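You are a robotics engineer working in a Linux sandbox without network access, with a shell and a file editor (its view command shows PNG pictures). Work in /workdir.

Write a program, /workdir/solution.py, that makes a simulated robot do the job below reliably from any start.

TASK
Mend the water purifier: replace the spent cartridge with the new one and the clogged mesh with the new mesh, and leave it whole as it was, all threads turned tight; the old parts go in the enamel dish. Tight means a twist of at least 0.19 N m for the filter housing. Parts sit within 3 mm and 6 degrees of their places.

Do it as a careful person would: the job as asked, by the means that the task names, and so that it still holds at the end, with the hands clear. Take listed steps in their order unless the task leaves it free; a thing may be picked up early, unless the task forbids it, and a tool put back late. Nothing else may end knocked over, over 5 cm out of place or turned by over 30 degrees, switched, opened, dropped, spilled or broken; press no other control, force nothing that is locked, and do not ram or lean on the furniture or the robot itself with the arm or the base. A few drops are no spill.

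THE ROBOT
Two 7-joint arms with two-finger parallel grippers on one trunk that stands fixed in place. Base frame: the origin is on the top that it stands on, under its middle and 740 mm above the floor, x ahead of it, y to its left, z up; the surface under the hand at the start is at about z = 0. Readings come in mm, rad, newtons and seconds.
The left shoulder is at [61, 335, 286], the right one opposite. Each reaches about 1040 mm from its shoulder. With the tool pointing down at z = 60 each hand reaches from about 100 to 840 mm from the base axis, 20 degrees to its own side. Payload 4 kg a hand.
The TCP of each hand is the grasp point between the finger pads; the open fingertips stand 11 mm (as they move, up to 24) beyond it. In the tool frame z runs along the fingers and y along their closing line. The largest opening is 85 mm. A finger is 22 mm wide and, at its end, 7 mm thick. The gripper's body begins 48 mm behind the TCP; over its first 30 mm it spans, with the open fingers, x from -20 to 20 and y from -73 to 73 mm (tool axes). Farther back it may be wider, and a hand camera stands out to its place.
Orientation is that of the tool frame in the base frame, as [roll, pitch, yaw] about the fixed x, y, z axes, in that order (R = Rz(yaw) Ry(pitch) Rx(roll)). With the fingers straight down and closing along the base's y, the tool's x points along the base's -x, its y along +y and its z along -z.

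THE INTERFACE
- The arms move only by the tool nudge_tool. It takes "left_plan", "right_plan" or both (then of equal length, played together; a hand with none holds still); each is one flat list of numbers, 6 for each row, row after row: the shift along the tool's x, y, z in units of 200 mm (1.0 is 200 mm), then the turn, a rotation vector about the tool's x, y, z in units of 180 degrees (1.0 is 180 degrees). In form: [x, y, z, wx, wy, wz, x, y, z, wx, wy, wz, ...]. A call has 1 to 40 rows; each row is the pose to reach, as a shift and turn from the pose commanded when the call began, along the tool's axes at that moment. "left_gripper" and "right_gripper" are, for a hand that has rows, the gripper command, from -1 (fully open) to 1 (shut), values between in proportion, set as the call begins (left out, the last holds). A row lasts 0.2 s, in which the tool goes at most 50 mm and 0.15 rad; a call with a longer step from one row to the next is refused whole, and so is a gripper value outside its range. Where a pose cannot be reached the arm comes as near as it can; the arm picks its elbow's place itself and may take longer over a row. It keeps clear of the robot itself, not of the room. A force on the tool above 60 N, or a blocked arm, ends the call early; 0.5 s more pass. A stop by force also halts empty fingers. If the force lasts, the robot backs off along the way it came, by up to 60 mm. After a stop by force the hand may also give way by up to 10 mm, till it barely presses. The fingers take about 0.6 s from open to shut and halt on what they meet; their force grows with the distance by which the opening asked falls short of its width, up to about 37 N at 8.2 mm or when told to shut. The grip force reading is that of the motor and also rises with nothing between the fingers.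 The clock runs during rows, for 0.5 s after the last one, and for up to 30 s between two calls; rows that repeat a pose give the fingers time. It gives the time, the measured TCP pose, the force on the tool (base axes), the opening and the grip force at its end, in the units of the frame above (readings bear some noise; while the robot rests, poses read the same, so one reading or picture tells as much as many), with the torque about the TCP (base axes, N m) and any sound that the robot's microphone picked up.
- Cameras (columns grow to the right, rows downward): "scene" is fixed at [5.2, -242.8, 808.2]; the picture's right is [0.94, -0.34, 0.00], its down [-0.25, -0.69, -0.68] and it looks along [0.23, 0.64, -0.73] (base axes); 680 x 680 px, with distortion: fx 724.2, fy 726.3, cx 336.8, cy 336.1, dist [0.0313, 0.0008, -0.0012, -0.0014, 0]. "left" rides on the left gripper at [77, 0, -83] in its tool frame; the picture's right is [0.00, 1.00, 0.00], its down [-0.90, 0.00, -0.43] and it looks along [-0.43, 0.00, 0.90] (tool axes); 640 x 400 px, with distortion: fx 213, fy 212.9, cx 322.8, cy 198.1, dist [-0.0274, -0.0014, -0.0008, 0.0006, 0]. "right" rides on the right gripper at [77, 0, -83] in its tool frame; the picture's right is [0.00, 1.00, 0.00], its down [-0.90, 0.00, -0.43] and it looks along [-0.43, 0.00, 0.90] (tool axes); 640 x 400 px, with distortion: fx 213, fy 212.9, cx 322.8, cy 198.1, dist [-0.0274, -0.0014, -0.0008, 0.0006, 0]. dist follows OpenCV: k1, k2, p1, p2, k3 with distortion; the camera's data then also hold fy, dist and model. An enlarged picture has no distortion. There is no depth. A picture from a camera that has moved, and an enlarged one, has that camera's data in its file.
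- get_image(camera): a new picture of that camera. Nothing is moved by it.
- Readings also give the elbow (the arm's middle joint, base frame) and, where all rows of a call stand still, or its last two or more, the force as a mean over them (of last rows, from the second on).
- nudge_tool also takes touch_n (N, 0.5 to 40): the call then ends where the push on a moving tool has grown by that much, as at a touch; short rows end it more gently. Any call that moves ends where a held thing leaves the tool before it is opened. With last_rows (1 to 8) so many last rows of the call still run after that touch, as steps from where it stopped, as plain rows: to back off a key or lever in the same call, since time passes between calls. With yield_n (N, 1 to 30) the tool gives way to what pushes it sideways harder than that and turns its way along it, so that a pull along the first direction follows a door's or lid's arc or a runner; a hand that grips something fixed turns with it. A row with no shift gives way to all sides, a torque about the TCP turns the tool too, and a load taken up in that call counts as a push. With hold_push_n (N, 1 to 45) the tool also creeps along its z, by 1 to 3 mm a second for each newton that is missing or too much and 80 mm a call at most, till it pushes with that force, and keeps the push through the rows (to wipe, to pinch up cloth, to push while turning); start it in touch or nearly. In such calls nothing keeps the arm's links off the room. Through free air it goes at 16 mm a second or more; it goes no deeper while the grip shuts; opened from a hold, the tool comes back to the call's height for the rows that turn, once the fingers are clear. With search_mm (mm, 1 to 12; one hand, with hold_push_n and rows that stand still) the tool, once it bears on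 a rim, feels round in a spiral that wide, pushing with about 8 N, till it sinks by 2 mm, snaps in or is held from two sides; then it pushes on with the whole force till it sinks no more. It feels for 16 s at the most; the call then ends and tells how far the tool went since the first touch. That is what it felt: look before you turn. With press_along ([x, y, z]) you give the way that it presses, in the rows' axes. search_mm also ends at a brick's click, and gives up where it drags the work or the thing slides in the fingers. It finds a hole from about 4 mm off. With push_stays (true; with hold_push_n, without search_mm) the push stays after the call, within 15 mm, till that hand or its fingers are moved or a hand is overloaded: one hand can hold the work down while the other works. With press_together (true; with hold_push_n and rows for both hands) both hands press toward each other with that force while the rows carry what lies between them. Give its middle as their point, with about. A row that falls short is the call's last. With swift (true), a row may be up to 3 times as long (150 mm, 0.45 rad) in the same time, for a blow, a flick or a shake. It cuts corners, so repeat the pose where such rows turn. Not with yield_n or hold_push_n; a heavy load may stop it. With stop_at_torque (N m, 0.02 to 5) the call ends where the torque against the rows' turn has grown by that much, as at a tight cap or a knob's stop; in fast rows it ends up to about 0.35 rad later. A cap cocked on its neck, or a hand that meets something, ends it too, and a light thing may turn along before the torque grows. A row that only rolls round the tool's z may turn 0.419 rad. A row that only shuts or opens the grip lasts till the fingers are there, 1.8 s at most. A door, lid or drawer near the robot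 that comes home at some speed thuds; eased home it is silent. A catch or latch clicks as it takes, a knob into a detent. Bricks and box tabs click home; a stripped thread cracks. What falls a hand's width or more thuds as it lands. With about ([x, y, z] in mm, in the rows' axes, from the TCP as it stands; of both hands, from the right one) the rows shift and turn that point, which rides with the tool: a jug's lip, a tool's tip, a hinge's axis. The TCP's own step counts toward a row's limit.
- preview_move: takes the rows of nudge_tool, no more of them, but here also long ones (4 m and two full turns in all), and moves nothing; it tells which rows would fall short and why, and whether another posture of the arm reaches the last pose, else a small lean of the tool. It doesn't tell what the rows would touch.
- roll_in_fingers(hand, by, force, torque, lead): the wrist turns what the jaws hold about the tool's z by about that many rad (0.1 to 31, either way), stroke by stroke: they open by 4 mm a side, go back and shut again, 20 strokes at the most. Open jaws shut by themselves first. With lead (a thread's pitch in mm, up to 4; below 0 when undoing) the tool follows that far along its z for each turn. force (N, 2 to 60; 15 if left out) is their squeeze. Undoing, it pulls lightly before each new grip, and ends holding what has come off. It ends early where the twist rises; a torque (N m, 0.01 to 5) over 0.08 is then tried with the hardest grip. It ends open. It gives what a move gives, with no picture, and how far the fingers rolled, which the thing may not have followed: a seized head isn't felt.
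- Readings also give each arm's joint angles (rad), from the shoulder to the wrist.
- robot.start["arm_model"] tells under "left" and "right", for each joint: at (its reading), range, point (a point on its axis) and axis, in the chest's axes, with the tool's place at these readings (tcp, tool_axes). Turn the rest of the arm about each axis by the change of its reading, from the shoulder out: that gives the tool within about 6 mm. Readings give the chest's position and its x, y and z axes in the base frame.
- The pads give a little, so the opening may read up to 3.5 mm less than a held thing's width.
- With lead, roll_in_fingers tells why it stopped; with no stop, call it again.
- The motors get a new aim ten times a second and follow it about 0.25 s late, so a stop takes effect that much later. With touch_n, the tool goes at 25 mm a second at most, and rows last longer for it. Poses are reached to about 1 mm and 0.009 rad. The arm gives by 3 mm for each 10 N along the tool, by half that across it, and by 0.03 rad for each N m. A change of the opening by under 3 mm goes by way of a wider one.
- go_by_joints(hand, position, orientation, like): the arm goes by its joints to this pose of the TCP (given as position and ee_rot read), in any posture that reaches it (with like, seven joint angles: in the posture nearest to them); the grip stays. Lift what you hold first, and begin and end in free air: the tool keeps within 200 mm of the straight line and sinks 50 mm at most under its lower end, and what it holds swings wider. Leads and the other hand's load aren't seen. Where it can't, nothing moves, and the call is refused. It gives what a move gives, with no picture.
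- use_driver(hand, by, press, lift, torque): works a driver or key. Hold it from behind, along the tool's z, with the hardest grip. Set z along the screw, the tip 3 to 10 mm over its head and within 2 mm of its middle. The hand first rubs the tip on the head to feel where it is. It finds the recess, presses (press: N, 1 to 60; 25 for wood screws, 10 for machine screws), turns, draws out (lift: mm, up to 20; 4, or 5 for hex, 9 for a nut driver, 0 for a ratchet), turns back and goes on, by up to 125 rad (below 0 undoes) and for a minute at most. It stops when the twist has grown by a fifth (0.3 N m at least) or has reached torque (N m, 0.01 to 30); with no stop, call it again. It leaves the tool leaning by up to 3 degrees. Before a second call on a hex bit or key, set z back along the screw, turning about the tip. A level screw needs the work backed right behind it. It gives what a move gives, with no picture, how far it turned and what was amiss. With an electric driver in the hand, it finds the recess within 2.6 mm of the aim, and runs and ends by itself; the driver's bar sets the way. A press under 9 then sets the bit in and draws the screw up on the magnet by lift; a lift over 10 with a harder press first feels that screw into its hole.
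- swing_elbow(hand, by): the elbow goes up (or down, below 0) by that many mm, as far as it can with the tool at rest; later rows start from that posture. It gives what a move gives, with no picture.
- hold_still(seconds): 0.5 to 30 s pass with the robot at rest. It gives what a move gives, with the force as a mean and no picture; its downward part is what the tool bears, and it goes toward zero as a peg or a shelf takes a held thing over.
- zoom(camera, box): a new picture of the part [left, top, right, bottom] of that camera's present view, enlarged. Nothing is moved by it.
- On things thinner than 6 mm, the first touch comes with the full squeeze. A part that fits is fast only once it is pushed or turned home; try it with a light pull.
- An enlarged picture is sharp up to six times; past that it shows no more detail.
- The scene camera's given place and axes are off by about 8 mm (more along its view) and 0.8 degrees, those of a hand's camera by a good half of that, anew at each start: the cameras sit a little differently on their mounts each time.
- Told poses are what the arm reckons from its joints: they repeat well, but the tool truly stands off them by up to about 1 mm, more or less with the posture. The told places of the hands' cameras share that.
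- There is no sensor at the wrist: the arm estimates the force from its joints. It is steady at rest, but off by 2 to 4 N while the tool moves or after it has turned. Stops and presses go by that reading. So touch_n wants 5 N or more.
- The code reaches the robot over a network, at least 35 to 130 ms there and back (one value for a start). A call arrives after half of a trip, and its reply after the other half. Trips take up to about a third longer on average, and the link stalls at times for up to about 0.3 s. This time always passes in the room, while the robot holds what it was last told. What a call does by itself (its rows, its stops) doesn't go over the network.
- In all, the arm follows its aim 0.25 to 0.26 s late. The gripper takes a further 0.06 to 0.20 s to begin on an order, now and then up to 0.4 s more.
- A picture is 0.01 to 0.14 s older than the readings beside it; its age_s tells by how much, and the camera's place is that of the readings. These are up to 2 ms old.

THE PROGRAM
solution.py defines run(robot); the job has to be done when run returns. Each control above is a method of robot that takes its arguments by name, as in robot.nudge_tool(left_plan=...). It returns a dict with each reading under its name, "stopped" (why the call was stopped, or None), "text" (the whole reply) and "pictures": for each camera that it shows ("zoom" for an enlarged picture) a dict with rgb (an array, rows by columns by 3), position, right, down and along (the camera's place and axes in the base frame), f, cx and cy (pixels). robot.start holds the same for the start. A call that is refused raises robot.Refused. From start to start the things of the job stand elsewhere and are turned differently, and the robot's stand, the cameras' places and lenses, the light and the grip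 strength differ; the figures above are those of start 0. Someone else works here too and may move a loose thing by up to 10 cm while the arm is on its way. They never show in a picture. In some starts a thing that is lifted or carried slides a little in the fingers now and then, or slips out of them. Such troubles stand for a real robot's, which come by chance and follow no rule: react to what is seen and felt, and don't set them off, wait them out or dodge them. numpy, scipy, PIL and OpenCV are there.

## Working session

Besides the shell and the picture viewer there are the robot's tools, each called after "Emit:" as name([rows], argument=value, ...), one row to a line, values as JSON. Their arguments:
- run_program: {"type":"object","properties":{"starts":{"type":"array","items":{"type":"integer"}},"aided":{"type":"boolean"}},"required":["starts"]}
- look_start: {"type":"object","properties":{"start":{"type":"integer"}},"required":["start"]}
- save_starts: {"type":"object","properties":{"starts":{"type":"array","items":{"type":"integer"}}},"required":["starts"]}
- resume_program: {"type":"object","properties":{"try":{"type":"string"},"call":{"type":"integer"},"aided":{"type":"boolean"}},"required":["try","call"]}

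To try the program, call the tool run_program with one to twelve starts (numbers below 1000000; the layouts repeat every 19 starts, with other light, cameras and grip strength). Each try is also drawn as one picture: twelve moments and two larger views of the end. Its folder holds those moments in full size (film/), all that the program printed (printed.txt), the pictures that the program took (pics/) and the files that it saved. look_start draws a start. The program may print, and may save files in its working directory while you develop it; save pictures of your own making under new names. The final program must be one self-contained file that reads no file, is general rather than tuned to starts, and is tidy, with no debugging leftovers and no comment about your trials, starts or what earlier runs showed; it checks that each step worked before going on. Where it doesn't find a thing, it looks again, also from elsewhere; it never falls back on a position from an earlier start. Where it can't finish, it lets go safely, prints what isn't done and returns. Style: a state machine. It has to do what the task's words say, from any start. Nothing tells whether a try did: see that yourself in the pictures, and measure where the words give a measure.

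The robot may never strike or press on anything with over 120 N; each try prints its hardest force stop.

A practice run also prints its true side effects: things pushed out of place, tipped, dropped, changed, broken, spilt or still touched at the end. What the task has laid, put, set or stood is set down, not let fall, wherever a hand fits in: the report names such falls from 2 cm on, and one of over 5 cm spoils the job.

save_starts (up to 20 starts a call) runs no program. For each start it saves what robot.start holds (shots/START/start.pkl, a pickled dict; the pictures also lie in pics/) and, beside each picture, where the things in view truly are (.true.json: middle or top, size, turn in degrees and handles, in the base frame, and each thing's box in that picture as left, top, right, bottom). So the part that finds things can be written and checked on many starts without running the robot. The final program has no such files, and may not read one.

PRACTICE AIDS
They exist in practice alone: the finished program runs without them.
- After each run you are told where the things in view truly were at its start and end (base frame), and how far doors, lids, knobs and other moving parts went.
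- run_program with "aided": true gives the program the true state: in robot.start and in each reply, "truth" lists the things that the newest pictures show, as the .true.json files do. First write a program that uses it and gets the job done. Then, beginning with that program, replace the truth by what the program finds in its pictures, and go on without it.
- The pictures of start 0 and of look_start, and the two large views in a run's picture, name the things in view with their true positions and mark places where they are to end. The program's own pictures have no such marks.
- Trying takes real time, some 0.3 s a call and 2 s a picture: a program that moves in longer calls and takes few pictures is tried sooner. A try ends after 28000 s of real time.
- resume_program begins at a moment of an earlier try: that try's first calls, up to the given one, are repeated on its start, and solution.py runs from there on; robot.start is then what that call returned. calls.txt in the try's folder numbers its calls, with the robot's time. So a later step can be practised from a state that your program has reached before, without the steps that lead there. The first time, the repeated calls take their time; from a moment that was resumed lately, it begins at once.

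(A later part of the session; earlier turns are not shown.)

```bash
cd /workdir; ls; ls dev dev/src; wc -l dev/src/*; cat solution.py; cat dev/wrap.py
```

```text
dev
pics
runs
shots
solution.py
start0
view
dev:
__pycache__
bench.py
build.sh
cal.pkl
dims.py
drops.sh
ed.py
fitdims.py
last.sh
layouts.py
main.py
mont.py
ortho.py
rect.py
rings.py
snap.py
src
src_017
sum.sh
t1.py
t2.py
t3.py
t4.py
t5.py
t6.py
t7.py
util.py
vis0.py
wrap.py
xlib.py
ylib.py

dev/src:
a_shapes.py
b_vision.py
c_arm.py
d_room.py
e_job.py
  344 dev/src/a_shapes.py
  357 dev/src/b_vision.py
  226 dev/src/c_arm.py
  417 dev/src/d_room.py
  482 dev/src/e_job.py
 1826 total
import sys, os
sys.path.insert(0, '/workdir/dev')
import wrap
def run(robot):
    n = int(os.getcwd().split('start')[1])
    wrap.M.MOST_SETBACKS = 10
    wrap.run(robot, hook=wrap.dropper([wrap.LIFTS[(n + k) % 8] for k in (0, 3, 6)], 85))
"""dev wrapper: logs calls, fits and truth; saves snapshots"""
import resource, sys, time, pickle, copy, traceback, os, shutil
import numpy as np, cv2
sys.path.insert(0,'/workdir/dev')
import main as M
from scipy.spatial.transform import Rotation as Rot
NAMES={'new cartridge':'cartridge','new mesh':'mesh','leaflet':'water purifier leaflet','purifier':'purifier foot'}
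f=lambda v,d=1:'['+','.join(f'{a:.{d}f}' for a in v)+']'
class Robot:
    def __init__(s,r,log): s.r=r; s.start=r.start; s.Refused=r.Refused; s.log=log; s.n=0; s.truth={}; s.t=0; s.note(r.start); s.job=None
    def note(s,r):
        s.t=r.get('t',s.t)
        for o in r.get('truth') or []:
            if 'centre' in o: s.truth[o['name']]=dict(o,n=s.n)
    def __getattr__(s,name):
        def call(**k):
            s.n+=1
            try: r=getattr(s.r,name)(**k)
            except s.r.Refused as e: s.log(f'#{s.n} {name} REFUSED {str(e)[:300]}'); raise
            s.note(r); h=s.job.arm.hand if s.job else 'right'
            ex={a:b for a,b in r.items() if not(a.startswith(('left_','right_','chest','stopped ','stops so')) or a in('text','pictures','truth','t') or 'joints allow' in a) and b is not None}
            if name=='preview_move':
                if any('fall short' in a for a in r): s.log(f'#{s.n} preview SHORT {str(ex)[:400]}')
            elif h+'_position' in r:
                R=Rot.from_euler('xyz',r[h+'_ee_rot']).as_matrix(); o={a.replace(h+'_',''):(len(b)//6 if a.endswith('plan') else round(b,2)) for a,b in k.items() if a.endswith('plan') or isinstance(b,(int,float))}
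                s.log(f"  #{s.n} {name[:5]} {str(o).replace(' ','').replace(chr(39),'')} {f(r[h+'_position'])} h{np.arctan2(R[0,1],-R[1,1]):.3f} l{np.arctan2(-R[2,0],-R[2,2]):.3f} F{f(r.get(h+'_mean force',r[h+'_wrist_force']))} Tz{r[h+'_wrist_torque'][2]} w{r[h+'_grip_width']} q3 {r[h+'_joint angles'][2]:.2f} "+(str(ex).replace("the force on the tool changed by as much as was asked; the commanded pose now lies on the row's line, as far along as the tool got",'touch')[:300] if ex else ''))
            return r
        return call
def slim(v):
    v=copy.copy(v); v.slopes={}; v.likenesses={}; v.__dict__.pop('clear',None); v.rgb=None; return v
def instrument(robot):
    out=open('log.txt','w'); t0=time.time(); os.makedirs('snap',exist_ok=True); shutil.copy('/workdir/dev/main.py','main_used.py')
    def log(x): out.write(f'{rb.t:5.0f} {x}\n'); out.flush()
    rb=Robot(robot,log); count=[0,0]; depth=[0]
    def err(t):
        o=rb.truth.get(NAMES.get(t.name,t.name))
        if not o: return ''
        m=t.world([20,2.5,56]) if t.name=='purifier' else t.middle
        return f" err{f(m-o['centre'])} tilt{o['tilt']}"+(f" yaw{o['yaw']:.0f}" if not isinstance(t,M.Part) else '')+('' if o['n']==rb.n else '(old)')
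    def desc(t): return f"{t.name} {f(t.place)} "+(f"ax{f(t.axes[:,2],3)}" if isinstance(t,M.Part) else f"yaw{np.degrees(M.bearing(t.axes[:,0])):.1f}")+err(t)
    def snap(kind,**k):
        count[0]+=1; k['views']=[slim(v) for v in k['views']]; pickle.dump(dict(k,kind=kind,truth=rb.truth,n=rb.n),open(f'snap/s{count[0]:03d}.pkl','wb')); return count[0]
    look=M.Arm.look
    def look2(self,*a,**k):
        v=look(self,*a,**k); count[1]+=1; v.file=f'v{count[1]:03d}.png'; v.tool=(self.place,self.axes,self.opening); cv2.imwrite('snap/'+v.file,v.rgb[:,:,::-1]); return v
    M.Arm.look=look2
    st=lambda things:[(t.name,t.place.copy(),t.axes.copy()) for t in things]
    fit,search,cal=M.fit,M.search,M.calibrate
    def fit2(body,views,screens,span):
        if depth[0]: return fit(body,views,screens,span)
        i=snap('fit',things=st(body.things),pivot=body.pivot,frame=body.frame,views=views,screens=st(screens),span=span,by=sys._getframe(1).f_code.co_name); p=body.things[0].place
        q=fit(body,views,screens,span); log(f's{i} {sys._getframe(1).f_code.co_name} {views[-1].file[:4]} q{q:.2f} d{f((body.things[0].place-p)@body.frame)} '+desc(body.things[0])+(' | '+body.things[-1].name+err(body.things[-1]) if len(body.things)>1 else '')); return q
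    def search2(things,views,screens,*options):
        i=snap('search',things=st(things),views=views,screens=st(screens)); depth[0]+=1; t=time.time()
        q=search(things,views,screens,*options); depth[0]-=1; log(f's{i} SEARCH {len(views)} views to {views[-1].file[:4]} q{f(q,2)} {time.time()-t:.0f}s '+desc(things[0])); return q
    def cal2(camera,things,views,screens):
        i=snap('cal',things=st(things),views=views,screens=st(screens)); depth[0]+=1
        q=cal(camera,things,views,screens); depth[0]-=1; log(f's{i} CAL {len(views)} q{q:.2f} {f(camera.error*[1,1,1,1e3,1e3,1e3,1e3])} '+desc(things[-1])); return q
    M.fit,M.search,M.calibrate=fit2,search2,cal2
    pick,deliver=M.Planner.pick,M.Planner.deliver
    def pick2(self,*a,**k):
        g,w=pick(self,*a,**k); log(f'PLAN grip h{g.handle.height} d{g.handle.depth} lean{g.lean} cost{g.cost:.1f} {f(g.pose,2)}' if g else 'PLAN no grip'); return g,w
    def deliver2(self,*a,**k):
        d,w=deliver(self,*a,**k); log(f'PLAN deliver final{d.final} tilt{d.tilt:.2f} cost{d.cost:.1f} {f(d.pose,2)}'); return d,w
    M.Planner.pick,M.Planner.deliver=pick2,deliver2
    for s in M.State:
        n=s.name.lower()
        if hasattr(M.Job,n) and n!='choose':
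            def mk(fn,n):
                def g(self):
                    log(f'== {n.upper()} {self.part.name if self.part else ""} (after call {rb.n}, real {time.time()-t0:.0f}s cpu {time.process_time():.0f}s {resource.getrusage(0).ru_maxrss//1000}MB)')
                    r=[(o,o.robot) for o in (self,self.arm,self.idle)]; ov=self.table.overviews
                    for o,_ in r: o.robot=None
                    self.table.overviews=[slim(v) for v in ov]; pickle.dump(self,open(f'snap/job{rb.n:04d}_{n}.pkl','wb')); self.table.overviews=ov
                    for o,x in r: o.robot=x
                    try: return fn(self)
                    except M.Setback as e: log(f'!! SETBACK {e}'); raise
                return g
            setattr(M.Job,n,mk(getattr(M.Job,n),n))
    return rb,log
def run(robot,job_file=None,state=None,hook=None):
    rb,log=instrument(robot)
    try:
        if job_file:
            job=pickle.load(open(job_file,'rb')); r=robot.hold_still(seconds=.5)
            for o in (job,job.arm,job.idle): o.robot=rb
            job.arm.reading=job.idle.reading=r; job.arm.sync()
            for v in job.table.overviews: v.rgb=cv2.imread(os.path.dirname(job_file)+'/'+v.file)[:,:,::-1].copy()
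            first=[state or 'CHOOSE']; prep=M.Job.prepare
            M.Job.prepare=lambda self:M.State[first.pop()] if first else prep(self)
        else: job=M.Job(rb)
        rb.job=job
        if hook: hook(job,rb,log)
        job.run(); log('END '+str(job.undone()))
    except Exception: log('CRASH '+traceback.format_exc())
    print(' '*3000)

def dropper(which,height=110):
    """lets go of the parts at the given (name, nth regular lift) during the lift"""
    def hook(job,rb,log):
        lift=M.Job.lift; todo=set(which)
        def lift2(self):
            t=self.table; key=self.part.name+('' if self.part not in (t.housing,t.retainer) else ' on' if self.due else ' off')
            if key in todo:
                todo.discard(key); a=self.arm; a.sync(); a.go(M.shifted(a.pose,height*M.UP),step=12); log(f'!! DROP {key}'); a.jaws(85); a.jaws(0)
                raise M.Setback('the held thing left the tool')
            lift(self)
        M.Job.lift=lift2
    return hook
LIFTS=['filter housing off','retainer off','clogged mesh','spent cartridge','new cartridge','new mesh','retainer on','filter housing on']
```

```bash
cd /workdir; cat dev/src/e_job.py
```

```text
# ---------------------------------------------------------------- the job

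PITCH = 3
THREAD = 3 * FULL_TURN
WRIST_GIVE = 0.03
FIRM, TIGHT = 0.38, 0.55
MOST_SETBACKS = 25
MOST_STEPS = 300

# Viewpoints as (bearing from the shoulder toward the other arm, distance, turn of the wrist).
OVERVIEWS = ((0.76, 305, 0), (0.5, 210, -1.6), (1.12, 520, -2.1), (1.05, 520, -0.5), (1.15, 445, 1.9), (0.85, 260, 1.9))
FAR_VIEWS = ((0.0, 300, 2), (-0.5, 260, 2), (0.6, 520, 2), (1.25, 590, 2), (1.25, 590, -2), (1.9, 200, -2))
# Views round a place as (bearing from it, counted from the way out from the shoulder, turn of the wrist).
NEAR_VIEWS = ((3.1, 1.3), (1.6, 0), (-1.6, 0), (0, -1.3))
# Views for the calibration as (turn of the wrist, height, offset toward the camera's side, lean).
CLOSE_VIEWS = ((2.2, 215, 0, 0), (1.5, 290, -60, 0), (0.75, 200, -55, 0), (0.3, 190, 10, 0), (0, 200, 0, 0.45),
               (-0.2, 215, -10, -0.35), (-0.8, 215, 0, 0), (-1.5, 290, 30, 0), (-2.2, 200, -45, 0))


class State(Enum):
    PREPARE = auto()
    SURVEY = auto()
    CALIBRATE = auto()
    CHOOSE = auto()
    UNSCREW = auto()
    FETCH = auto()
    SHOVE = auto()
    CARRY = auto()
    SET_DOWN = auto()
    TIGHTEN = auto()
    INSPECT = auto()
    RECOVER = auto()
    GIVE_UP = auto()
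    END = auto()


class Job:
    """The state machine: the method named after a state does its work and gives the next state."""

    def __init__(self, robot):
        self.robot = robot
        self.arm, self.idle = Arm(robot, "right"), Arm(robot, "left")
        self.waiting = np.r_[self.idle.shoulder + [260, 10 * self.idle.side, 405], 0, -0.7]
        self.table = Table(make_stand([self.arm.shoulder, self.idle.shoulder], self.waiting[:3]))
        self.planner = Planner(self.arm, self.table)
        self.prepared = self.calibrated = self.tight = self.inspected = False
        self.engaged = THREAD
        self.part = self.hold = self.delivery = self.heading = None
        self.due, self.stowed, self.vain_surveys = False, set(), 0

    def run(self):
        state, steps, setbacks = State.PREPARE, 0, 0
        while state is not State.END:
            steps += 1
            if steps > MOST_STEPS or setbacks > MOST_SETBACKS:
                state = State.GIVE_UP
            try:
                state = getattr(self, state.name.lower())()
            except (Setback, self.robot.Refused) as trouble:
                print(f"{state.name}: {trouble}")
                setbacks += 1
                state = State.END if state is State.GIVE_UP else State.RECOVER
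        undone = self.undone()
        print("Not done: " + "; ".join(undone) if undone else "The purifier is mended.")

    def undone(self):
        table = self.table
        left = [f"the {part.name} is not in the dish" for part in table.worn if not self.is_stowed(part)]
        left += [f"the {part.name} is not fitted" for part in table.wanted if part not in table.mounted]
        if not self.tight:
            left.append("the housing has not been turned tight")
        return left if left or self.inspected else ["the result has not been checked"]

    def is_stowed(self, part):
        return part in self.stowed and self.table.located(part) and self.table.in_dish(part)

    # -- states

    def prepare(self):
        for arm in (self.idle, self.arm):
            arm.sync()
            with suppress(Setback):
                arm.go(raised(arm.pose, 410), step=40)
        if not (self.idle.take_posture(self.waiting) and self.arm.take_posture(self.viewpoint(*OVERVIEWS[0], 400))):
            raise Setback("the arms cannot take their working postures")
        self.prepared = True
        return State.CHOOSE

    def choose(self):
        table = self.table
        if not self.prepared:
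            return State.PREPARE
        if table.missing:
            return State.SURVEY
        if not self.calibrated:
            return State.CALIBRATE
        if self.hold:
            return State.CARRY
        astray = [part for part in table.loose if apart(part.middle, table.foot.place) < 75]
        astray += [part for part in table.worn if part in table.loose and not self.is_stowed(part)]
        sound = table.mounted == table.wanted[:len(table.mounted)]
        due = table.wanted[len(table.mounted):][:1] if sound else []
        if astray:
            self.part = astray[0]
        elif not sound:
            self.part = table.mounted[-1]
        elif due:
            self.part = due[0]
        else:
            return State.INSPECT if self.tight else State.TIGHTEN
        self.due = self.part in table.worn + due
        return State.UNSCREW if self.part is table.housing and self.part in table.mounted else State.FETCH

    def survey(self):
        """Looks for what is missing: round its last place, over the table, then farther afield."""
        table, views = self.table, []
        lost = [group[0] for group in table.groups() if group[0] in table.missing - table.unknown]
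        if not self.calibrated:
            table.overviews = self.look_from(OVERVIEWS, (350 - 20 * self.vain_surveys, 290))
            self.arm.camera.balance(table.overviews)
            table.find(table.overviews, least_edges=0.22)
            table.wall.place, table.wall.axes = table.leaflet.place, table.leaflet.axes
        elif lost:
            views = self.look_from(self.viewpoints_round(lost[0].middle), (270, 350))
            table.find(views, 250, fallen=True, least_edges=0.48)
            if table.refresh(views):
                table.find(views, 250, fallen=True, least_edges=0.48)
        for viewpoints in (OVERVIEWS, FAR_VIEWS):
            if self.calibrated and table.missing:
                views += self.look_from(viewpoints, (350, 290))
                table.find(views, fallen=True)
        if self.calibrated:
            table.missing -= {table.leaflet, table.tray}
        self.vain_surveys = self.vain_surveys + 1 if table.missing else 0
        if self.vain_surveys < 3:
            return State.CHOOSE
        print("Nowhere to be seen: " + ", ".join(sorted(thing.name for thing in table.missing)))
        return State.GIVE_UP

    def calibrate(self):
        """Calibrates the camera on the purifier, and then finds all things in the overviews."""
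        table, views = self.table, []
        for turn, height, offset, lean in CLOSE_VIEWS:
            heading = bearing(table.foot.place - self.arm.shoulder) - self.arm.side * turn
            if self.try_to_reach(np.r_[table.foot.place + offset * toward(heading) + height * UP, heading, lean]):
                views.append(self.look(table.purifier[1:], 25))
        if len(views) < 5 or calibrate(self.arm.camera, table.purifier, views, table.screens()) < ENOUGH_EDGES:
            self.arm.camera.error = np.zeros(7)
            table.miss(table.foot)
        self.calibrated = True
        table.missing = {table.foot, table.leaflet} | table.unknown
        table.find(table.overviews, 45)
        return State.CHOOSE

    def unscrew(self):
        arm, table = self.arm, self.table
        heading, sweep = self.reach_housing(1)
        goal = min(-0.4, self.engaged - 1.5)
        while self.engaged > goal + 0.01:
            self.grip_housing(heading, 5 if self.engaged > THREAD - 1 else 2)
            self.turn_housing(min(sweep, self.engaged - goal))
        arm.relax()
        pose = arm.pose
        arm.go(shifted(pose, 14 * UP), step=4)
        foot = Body([table.foot])
        fit(foot, [self.look()], table.screens(), (5, 5, 14, 0, 0, 0.3))
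        risen = table.foot.place[2] - foot.pivot[2]
        foot.put(np.zeros(6))
        if risen > 7:
            arm.feel(shifted(pose, -3 * UP), 2, pose[2] + 2)
            raise Setback("the thread still holds")
        self.engaged = 0
        return self.take(Hold(table.housing, table.housing.handle.width, pose[:3], tool_axes(pose)))

    def fetch(self):
        arm, table, part = self.arm, self.table, self.part
        grip, way = self.planner.pick(part, self.due)
        if grip is None and part in table.mounted:
            raise Setback(f"no grip on the {part.name} is within reach")
        if grip is None:
            return State.SHOVE
        arm.travel(way)
        arm.jaws(grip.handle.width + PLAY)
        if self.glance():
            return State.CHOOSE
        view = self.look([table.neck, part] if part in table.mounted else [part])
        if part in table.mounted:
            table.measure_purifier(view)
        table.measure(part, view)
        poses = self.planner.grip_poses(part, grip.handle, grip.lean)
        poses = poses[unlike(poses, grip.pose) < 1]
        if not len(poses):
            raise Setback(f"the {part.name} needs another grip than it seemed")
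        pose = poses[unlike(poses, grip.pose).argmin()]
        self.planner.tried.append(pose)
        self.descend(part, pose)
        arm.line_up(pose)
        self.close_on(part, grip.handle.width)
        hold = Hold(part, grip.handle.width, arm.place, arm.axes)
        hold.offset[1] = 0
        return self.take(hold)

    def shove(self):
        """Shoves a part that has fallen where the fingers cannot get round it."""
        arm, part = self.arm, self.part
        start, end, way = self.planner.shove(part)
        self.planner.tried.append(start)
        arm.travel(way)
        arm.jaws(0)
        self.table.missing.add(part)
        self.descend(part, start)
        arm.play(line(arm.pose, end, 4), touch_n=7)
        arm.go(self.planner.over(arm.pose, part))
        arm.jaws(WIDEST)
        return State.CHOOSE

    def carry(self):
        table = self.table
        self.measure_hold()
        self.delivery, way = self.planner.deliver(self.hold, self.due)
        self.arm.travel(way)
        self.measure_hold()
        if self.glance():
            return State.CHOOSE
        if self.delivery.final and self.part in table.wanted:
            table.measure_purifier(self.look(table.purifier[1:]))
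            self.delivery = self.delivery._replace(spot=table.foot.world(self.part.seat * UP))
        return State.SET_DOWN

    def set_down(self):
        """Feels the part down onto its spot, lets go and looks how it stands."""
        arm, table, part, spot = self.arm, self.table, self.part, self.delivery.spot
        fitting = self.delivery.final and part in table.wanted
        entry = table.stack_top + 7 if fitting else spot[2] + 14
        tries = np.vstack([np.zeros((2, 3)), loop(1.5, 0, count=5)]) if fitting else np.zeros((2, 3))
        self.planner.tried.append(self.delivery.pose)
        arm.go(self.pose_for(spot, CARRY_HEIGHT))
        arm.go(self.pose_for(spot, entry))
        self.measure_hold()
        for offset in tries:
            arm.line_up(self.pose_for(spot + offset, entry - 3), self.hold.offset)
            pose = self.pose_for(spot + offset, spot[2])
            arm.feel(shifted(pose, -8 * UP), 2.5, pose[2] + 2)
            self.measure_hold()
            if part.bottom < spot[2] + (2.5 if fitting else 5):
                break
            entry = part.bottom + 7
            arm.go(shifted(arm.pose, 6 * UP))
        else:
            table.missing.add(table.dish if self.delivery.final and not fitting else table.foot)
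            raise Setback(f"the {part.name} does not go down")
        self.let_go()
        if self.delivery.final:
            self.stowed.add(part)
        if self.delivery.tilt:
            table.missing.add(part)
            return State.CHOOSE
        table.measure(part, self.look([part]))
        if fitting:
            if apart(part.place, spot) > 4 or part.place[2] > spot[2] + 3 or part.axes[2, 2] < 0.997:
                raise Setback(f"the {part.name} is not in its seat")
            table.mount(part, part.seat)
        self.planner.tried.clear()
        table.confirmed.clear()
        return State.CHOOSE

    def tighten(self):
        """Runs the housing down its thread, then turns it step by step until the twist is felt."""
        arm, table = self.arm, self.table
        heading, sweep = self.reach_housing(-1)
        while self.engaged < THREAD - 1.01:
            self.grip_housing(heading, 2)
            if not self.turn_housing(-min(sweep, THREAD - 1 - self.engaged), stop_at_torque=0.6):
                break
        firm_steps = 0
        while not self.tight:
            if self.engaged > THREAD + FULL_TURN:
                self.engaged = 0
                table.unmount(table.housing)
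                raise Setback("the thread does not take")
            self.grip_housing(heading, 4)
            slack = arm.read("wrist_torque")[2]
            for _ in range(int(sweep / 0.1)):
                self.turn_housing(-0.1, step=0.04)
                lag = Rotation.from_matrix(arm.axes @ arm.aim_axes.T).as_rotvec()[2]
                twist = 0.7 * lag / WRIST_GIVE + 0.3 * (arm.read("wrist_torque")[2] - slack)
                firm_steps = firm_steps + 1 if twist > FIRM else max(firm_steps - 1, 0)
                self.tight = twist > TIGHT or firm_steps > 3
                if self.tight:
                    break
        arm.relax()
        arm.jaws(WIDEST)
        arm.go(self.planner.over(arm.pose, table.housing))
        return State.CHOOSE

    def inspect(self):
        """Checks the housing and the dish once more, and takes the hand away."""
        table, housing = self.table, self.table.housing
        if self.glance():
            return State.CHOOSE
        table.measure(housing, self.look([housing]))
        if housing.place[2] > table.foot.place[2] + SHUT_HEIGHT + 3:
            print("The housing is tight but has not come down.")
            return State.GIVE_UP
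        way = table.dish.place - self.arm.shoulder
        any(self.try_to_reach(self.viewpoint(-self.arm.side * bearing(way), distance, -1.5, 260))
            for distance in np.arange(np.hypot(*way[:2]), 200, -50))
        if self.glance():
            return State.CHOOSE
        self.try_to_reach(self.viewpoint(*OVERVIEWS[0], 350))
        self.inspected = True
        return State.END

    def recover(self):
        """Gets the hand clear, with the part if it is still in the fingers."""
        arm, table = self.arm, self.table
        arm.wait(1)
        if self.hold and not self.holds(self.hold.width):
            table.missing.add(self.part)
            self.hold.follow(arm.place, arm.axes)
            self.part.place = table.floor(self.part.place)
            self.hold = table.held = None
        if self.hold:
            self.lift()
        else:
            arm.jaws(min(max(arm.opening, 45) + 12, WIDEST))
            arm.go(raised(arm.pose, CARRY_HEIGHT + 50))
        return State.CHOOSE

    def give_up(self):
        """Sets down what the hand holds, lets go and withdraws."""
        arm = self.arm
        self.recover()
        if self.hold:
            try:
                self.delivery, way = self.planner.deliver(self.hold, due=False)
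                arm.travel(way)
                arm.go(self.pose_for(self.delivery.spot, CARRY_HEIGHT))
            except Setback as trouble:
                print(f"The {self.part.name} is set down where it is: {trouble}")
            arm.feel(arm.pose * [1, 1, 0, 1, 1], 4, 0)
            self.let_go()
        return State.END

    # -- steps that the states share

    def viewpoint(self, angle, distance, turn, height):
        angle, turn = -self.arm.side * angle, -self.arm.side * turn
        return np.r_[(self.arm.shoulder + distance * toward(angle))[:2], height, angle + turn, 0]

    def viewpoints_round(self, place):
        way = place - self.arm.shoulder
        ways = [(way + 120 * toward(bearing(way) + angle), turn) for angle, turn in NEAR_VIEWS]
        return [(-self.arm.side * bearing(way), max(np.hypot(*way[:2]), 210), turn) for way, turn in ways]

    def look_from(self, viewpoints, heights):
        """Takes a wide view from each viewpoint, or from as near to it as the hand can get."""
        views = []
        for angle, distance, turn in viewpoints:
            if any(self.try_to_reach(self.viewpoint(angle, nearer, turn, height))
                   for nearer in np.arange(distance, 199, -70) for height in heights):
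                views.append(self.look())
        return views or [self.look()]

    def try_to_reach(self, pose):
        balls = np.vstack([hand_balls(WIDEST), *([self.hold.balls()] if self.hold else [])])
        if self.arm.ease(pose) < 0 or self.planner.clearance(pose[None], balls)[0] < 15:
            return False
        way = self.planner.route(pose, self.hold)
        if way is not None:
            self.arm.travel(way)
        return way is not None

    def look(self, *framing):
        if self.hold:
            self.hold.follow(self.arm.place, self.arm.axes)
        return self.arm.look(*framing)

    def glance(self):
        """Takes a wide look round; tells whether something has moved or gone."""
        table = self.table
        before = [(group[0], group[0].world(group[0].high), group[0].place) for group in table.groups()]
        return table.refresh([self.look()]) or any(
            max(apart(thing.world(thing.high), corner) / 2, apart(thing.place, place)) > 8 for thing, corner, place in before)

    def descend(self, part, pose):
        """Lowers the fingers beside the part, feeling for anything in their way."""
        self.arm.go(self.planner.over(pose, part))
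        self.arm.go(raised(pose, part.top + 30))
        if not self.arm.feel(shifted(pose, 2 * UP), 4.5, pose[2] + 4):
            raise Setback(f"the fingers met something on their way to the {part.name}")

    def holds(self, width):
        return abs(self.arm.opening - width + 1) < 4

    def close_on(self, part, width):
        self.arm.jaws(0)
        if not self.holds(width):
            raise Setback(f"the fingers missed the {part.name}")

    def take(self, hold):
        self.hold, self.table.held = hold, hold.part
        self.table.unmount(hold.part)
        self.stowed.discard(hold.part)
        self.lift()
        return State.CARRY

    def let_go(self):
        self.arm.jaws(self.hold.width + PLAY)
        self.hold = self.table.held = None
        self.arm.go(self.planner.over(self.arm.pose, self.part))

    def lift(self):
        arm = self.arm
        arm.sync()
        lowest = (arm.place + self.hold.balls()[:, :3] @ arm.axes.T)[:, 2].min()
        arm.go(shifted(arm.pose, max(CARRY_HEIGHT - lowest, 0) * UP), step=12)

    def measure_hold(self):
        """Looks how the part sits in the fingers now."""
        arm, part = self.arm, self.part
        if not self.holds(self.hold.width):
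            raise Setback(f"the {part.name} has slipped out")
        view = self.look([part])
        body = Body([part], arm.place, arm.axes @ turned(0.0, self.hold.lean))
        if fit(body, [view], self.table.screens(), (8, 1.2, 14, 0.015, 0.2, 0)) > ENOUGH_EDGES:
            self.hold = Hold(part, self.hold.width, arm.place, arm.axes)
        self.hold.follow(arm.place, arm.axes)

    def pose_for(self, spot, height):
        """The pose that holds the part at that height over the spot, in the way that was planned."""
        planned = self.delivery.pose
        pose = self.hold.poses(np.array([[*spot[:2], height]]), planned[3:4], self.delivery.tilt)[0]
        if abs(pose[4] - planned[4]) > 0.25:
            raise Setback(f"the {self.part.name} has turned in the fingers")
        return pose

    def housing_grip(self, heading):
        """The pose that grips the housing at the height to which its thread has brought it."""
        housing = self.table.housing
        self.table.mount(housing, housing.seat - PITCH * np.clip(self.engaged, 0, THREAD) / FULL_TURN)
        return np.r_[housing.world(housing.handle.height * UP), heading, 0]

    def reach_housing(self, direction):
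        """Sets the open fingers round the housing; gives the first heading and the angle of a stroke."""
        table = self.table
        self.arm.jaws(table.housing.handle.width + PLAY)
        heading, sweep, way = self.planner.strokes(direction)
        self.arm.travel(way)
        if self.glance():
            raise Setback("things have been moved")
        table.measure_purifier(self.look(table.purifier[1:]))
        self.descend(table.housing, self.housing_grip(heading))
        self.heading = heading
        return heading, sweep

    def grip_housing(self, heading, press):
        """Takes a fresh grip at the start of a stroke, and bears down so that the foot stays put."""
        arm = self.arm
        if self.heading != heading:
            arm.jaws(self.table.housing.handle.width + PLAY)
            arm.roll(heading - self.heading, 3, rest=0)
            self.heading = heading
        arm.line_up(self.housing_grip(heading))
        self.close_on(self.table.housing, self.table.housing.handle.width)
        arm.play(shifted(arm.pose, -press * UP)[None], rest=0)

    def turn_housing(self, angle, **options):
        arm, height = self.arm, self.housing_grip(0)[2]
        before, self.engaged = self.engaged, self.engaged - angle
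        through = arm.roll(angle, self.housing_grip(0)[2] - height, **options)
        if not through:
            angle = angle / 2 + wrap(arm.pose[3] - self.heading - angle / 2)
            self.engaged = before - angle
        self.heading += angle
        if not through and "stop_at_torque" not in options:
            raise Setback(arm.reading["stopped"])
        return through


def run(robot):
    Job(robot).run()
```

```bash
cd /workdir; cat dev/src/c_arm.py
```

```text
# ---------------------------------------------------------------- moving

UPPER_ARM, FOREARM, HAND = 421, 314, 310
WIDEST = 85
ROLL_STEP = 0.19


class Setback(Exception):
    """A step did not work out; the job takes stock and tries again."""


def tool_axes(poses):
    return turned(poses[..., 3], poses[..., 4]) * [1, -1, -1]


def shifted(poses, shift):
    poses = np.array(poses, float)
    poses[..., :3] += shift
    return poses


def raised(poses, height):
    """The poses, lifted to that height if they are lower."""
    poses = np.array(poses, float)
    poses[..., 2] = np.maximum(poses[..., 2], height)
    return poses


def unlike(poses, pose):
    """How much the poses differ from that one, apart from their height: under 1 is much the same."""
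    return apart(poses, pose) / 25 + abs(wrap(poses[:, 3:] - pose[3:])) @ [1.5, 2.5]


def line(start, goal, step=35, turn=0.12):
    change = np.r_[goal[:3] - start[:3], wrap(goal[3] - start[3]), goal[4] - start[4]]
    count = int(max(np.linalg.norm(change[:3]) / step, np.linalg.norm(change[3:]) / turn)) + 1
    return start + np.linspace(0, 1, count + 1)[1:, None] * change


class Arm:
    """One arm with its gripper and camera. aim and aim_axes follow the commanded pose."""

    def __init__(self, robot, hand):
        self.robot, self.hand, self.reading = robot, hand, robot.start
        column = robot.start["arm_model"][hand]["point"][0]
        self.shoulder = np.array([column[0], column[1], 0]) + robot.start["chest position"]
        self.side = np.sign(self.shoulder[1])
        self.camera = Camera()
        self.sync()
        picture = robot.start["pictures"][hand]
        mount = {key: self.aim_axes.T @ picture[key] for key in ("right", "down", "along")}
        mount["position"] = self.aim_axes.T @ (picture["position"] - self.aim)
        self.finder = View({**picture, **mount}, self.camera, [])

    def read(self, name):
        return np.array(self.reading[f"{self.hand}_{name}"], float)

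    @property
    def place(self):
        return self.read("position")

    @property
    def axes(self):
        return Rotation.from_euler("xyz", self.read("ee_rot")).as_matrix()

    @property
    def opening(self):
        return float(self.read("grip_width"))

    @property
    def pose(self):
        axes = self.aim_axes
        return np.r_[self.aim, np.arctan2(axes[0, 1], -axes[1, 1]), np.arctan2(-axes[2, 0], -axes[2, 2])]

    def sync(self):
        """Reckons on from the measured pose, so that the next move makes up for what is off."""
        self.aim, self.aim_axes = self.place, self.axes

    def wrist(self, poses):
        return poses[..., :3] - HAND * tool_axes(poses)[..., 2] - self.shoulder

    def posture(self, poses):
        """The joint angles that reach the poses with the elbow up."""
        wrist = self.wrist(poses)
        span = np.clip(np.linalg.norm(wrist, axis=-1), UPPER_ARM - FOREARM + 1, UPPER_ARM + FOREARM - 1)
        elbow = np.arccos((span ** 2 - UPPER_ARM ** 2 - FOREARM ** 2) / (2 * UPPER_ARM * FOREARM))
        shoulder = np.arccos(unit(wrist)[..., 2]) - np.arcsin(FOREARM * np.sin(elbow) / span)
        rest = np.swapaxes(turned(bearing(wrist), shoulder + elbow), -1, -2) @ tool_axes(poses)
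        return np.stack([
            -self.side * bearing(wrist), shoulder, 0 * elbow, elbow, self.side * bearing(rest[..., 2]),
            np.arccos(np.clip(rest[..., 2, 2], -1, 1)), -self.side * bearing(rest[..., 2, :])], -1)

    def ease(self, poses):
        """How far the joints stay from their limits: below 0 is out of reach, 1 is comfortable."""
        joints = self.posture(poses)
        low, high = [-2.7, -2, -1, 0.35, -1.9, 0.2, -2.85], [2.7, 2, 1, 2.49, 1.9, 1.95, 2.85]
        room = np.minimum(joints - low, high - joints) / [0.3, 0.3, 1, 0.35, 0.5, 0.25, 0.8]
        room[..., 3] = np.minimum((joints[..., 3] - low[3]) / 0.35, (high[3] - joints[..., 3]) / 0.1)
        return np.minimum(room.min(-1), 1)

    def swing(self, start, goal):
        """The poses of a move that takes the wrist round the shoulder."""
        def polar(pose):
            wrist = self.wrist(pose)
            return [bearing(wrist), np.hypot(*wrist[:2]), pose[2], wrap(pose[3] - bearing(wrist)), pose[4]]

        angle, radius, height, turn, lean = np.linspace(polar(start), polar(goal), 600).T
        places = self.shoulder + radius[:, None] * toward(angle) \
            - HAND * np.sin(lean)[:, None] * toward(angle + turn)
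        poses = np.c_[places[:, :2], height, angle + turn, lean]
        steps = np.diff(poses, axis=0)
        rows = np.maximum(np.linalg.norm(steps[:, :3], axis=1) / 40, np.linalg.norm(steps[:, 3:], axis=1) / 0.13)
        rows = np.r_[0, np.cumsum(rows + 1e-9)]
        marks = np.linspace(0, rows[-1], int(rows[-1]) + 2)[1:]
        return np.stack([np.interp(marks, rows, column) for column in poses.T], -1)

    def plan(self, poses):
        shifts = (poses[:, :3] - self.aim) @ self.aim_axes / 200
        turns = Rotation.from_matrix(self.aim_axes.T @ tool_axes(poses)).as_rotvec() / np.pi
        for before, turn in zip(turns, turns[1:]):
            if np.linalg.norm(turn - before) > 1:
                turn -= 2 * unit(turn)
        return {f"{self.hand}_plan": np.c_[shifts, turns].ravel().tolist()}

    def can_follow(self, poses):
        some = np.unique(np.linspace(0, len(poses) - 1, 40).round().astype(int))
        try:
            reply = self.robot.preview_move(**self.plan(poses[some]))
        except self.robot.Refused:
            return False
        return not any("fall short" in key for key in reply)

    def play(self, poses, rest=2, **options):
        """Moves through the poses in one call; tells whether it got to the end without a stop."""
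        poses = np.vstack([poses] + [poses[-1]] * rest)
        self.reading = self.robot.nudge_tool(**self.plan(poses), **options)
        self.aim, self.aim_axes = poses[-1, :3], tool_axes(poses[-1])
        if any("out of reach" in key for key in self.reading):
            self.sync()
            raise Setback("the arm fell short")
        if self.reading["stopped"]:
            self.sync()
        return not self.reading["stopped"]

    def travel(self, poses):
        """Moves through free air, and brings the elbow back up whenever it drifts aside."""
        for stretch in np.array_split(poses, 1 + len(poses) // 22):
            if not self.play(stretch, rest=1):
                raise Setback(self.reading["stopped"])
            if np.linalg.norm(self.read("wrist_force")) > 20:
                raise Setback("the arm has met something")
            if abs(self.read("joint angles")[2]) > 0.45:
                self.take_posture(stretch[-1])

    def take_posture(self, pose):
        angles = Rotation.from_matrix(tool_axes(pose)).as_euler("xyz")
        try:
            self.reading = self.robot.go_by_joints(
                hand=self.hand, position=pose[:3].tolist(), orientation=angles.tolist(),
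                like=self.posture(pose).tolist())
        except self.robot.Refused:
            return False
        self.sync()
        if self.reading["stopped"]:
            raise Setback(self.reading["stopped"])
        return True

    def go(self, pose, step=25):
        """Moves straight to a pose nearby."""
        self.sync()
        poses = line(self.pose, pose, step)
        for stretch in np.array_split(poses, 1 + len(poses) // 38):
            if not self.play(stretch):
                raise Setback(self.reading["stopped"])

    def line_up(self, pose, point=(0, 0, 0)):
        """Goes to the pose until that point of the tool frame is truly over its place."""
        for _ in range(3):
            self.go(pose)
            if apart(self.place + self.axes @ point, pose[:3] + tool_axes(pose) @ point) < 0.35:
                break

    def feel(self, pose, step, depth):
        """Feels its way down to the pose; tells whether it got below the height depth."""
        for _ in range(8):
            self.sync()
            height = self.place[2]
            if self.play(line(self.pose, pose, step)[:38], touch_n=7) and self.place[2] > self.aim[2] + 1.5:
                self.relax()
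            if self.place[2] < depth or self.place[2] > height - 1:
                break
        return self.place[2] < depth

    def wait(self, seconds):
        self.reading = self.robot.hold_still(seconds=seconds)
        self.sync()

    def relax(self):
        """Stops pushing."""
        self.play(np.r_[self.place, self.pose[3:]][None], rest=0)

    def jaws(self, opening):
        command = float(np.clip(1 - 2 * opening / WIDEST, -1, 1))
        self.play(self.pose[None], rest=0, **{f"{self.hand}_gripper": command})

    def roll(self, angle, rise=0.0, step=ROLL_STEP, **options):
        """Turns the upright tool, anticlockwise from above; tells whether it got to the end."""
        shares = np.linspace(0, 1, int(abs(angle) / step) + 2)[1:, None]
        return self.play(self.pose + shares * [0, 0, rise, angle, 0], **options)

    def look(self, things=(), margin=12):
        """Takes a picture: of the whole view or, enlarged, of the things."""
        if things:
            points = np.vstack([thing.world(lump.corners) for thing in things for lump in thing.lumps])
            points, size = (points - self.place) @ self.axes, self.finder.size
            spots = np.clip(self.finder.project(points), 0, size)
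            reach = np.ptp(spots, axis=0) / 2 + margin / self.finder.grain(points[points[:, 2].argmin()])
            reach = size * np.clip((reach / size).max(), 0.09, 0.49)
            middle = np.clip((spots.min(0) + spots.max(0)) / 2, reach, size - reach)
            box = np.r_[middle - reach, middle + reach].round().astype(int).tolist()
            picture = self.robot.zoom(camera=self.hand, box=box)["pictures"]["zoom"]
        else:
            picture = self.robot.get_image(camera=self.hand)["pictures"][self.hand]
        return View(picture, self.camera, self.place + hand_hulls(self.opening) @ self.axes.T)
```

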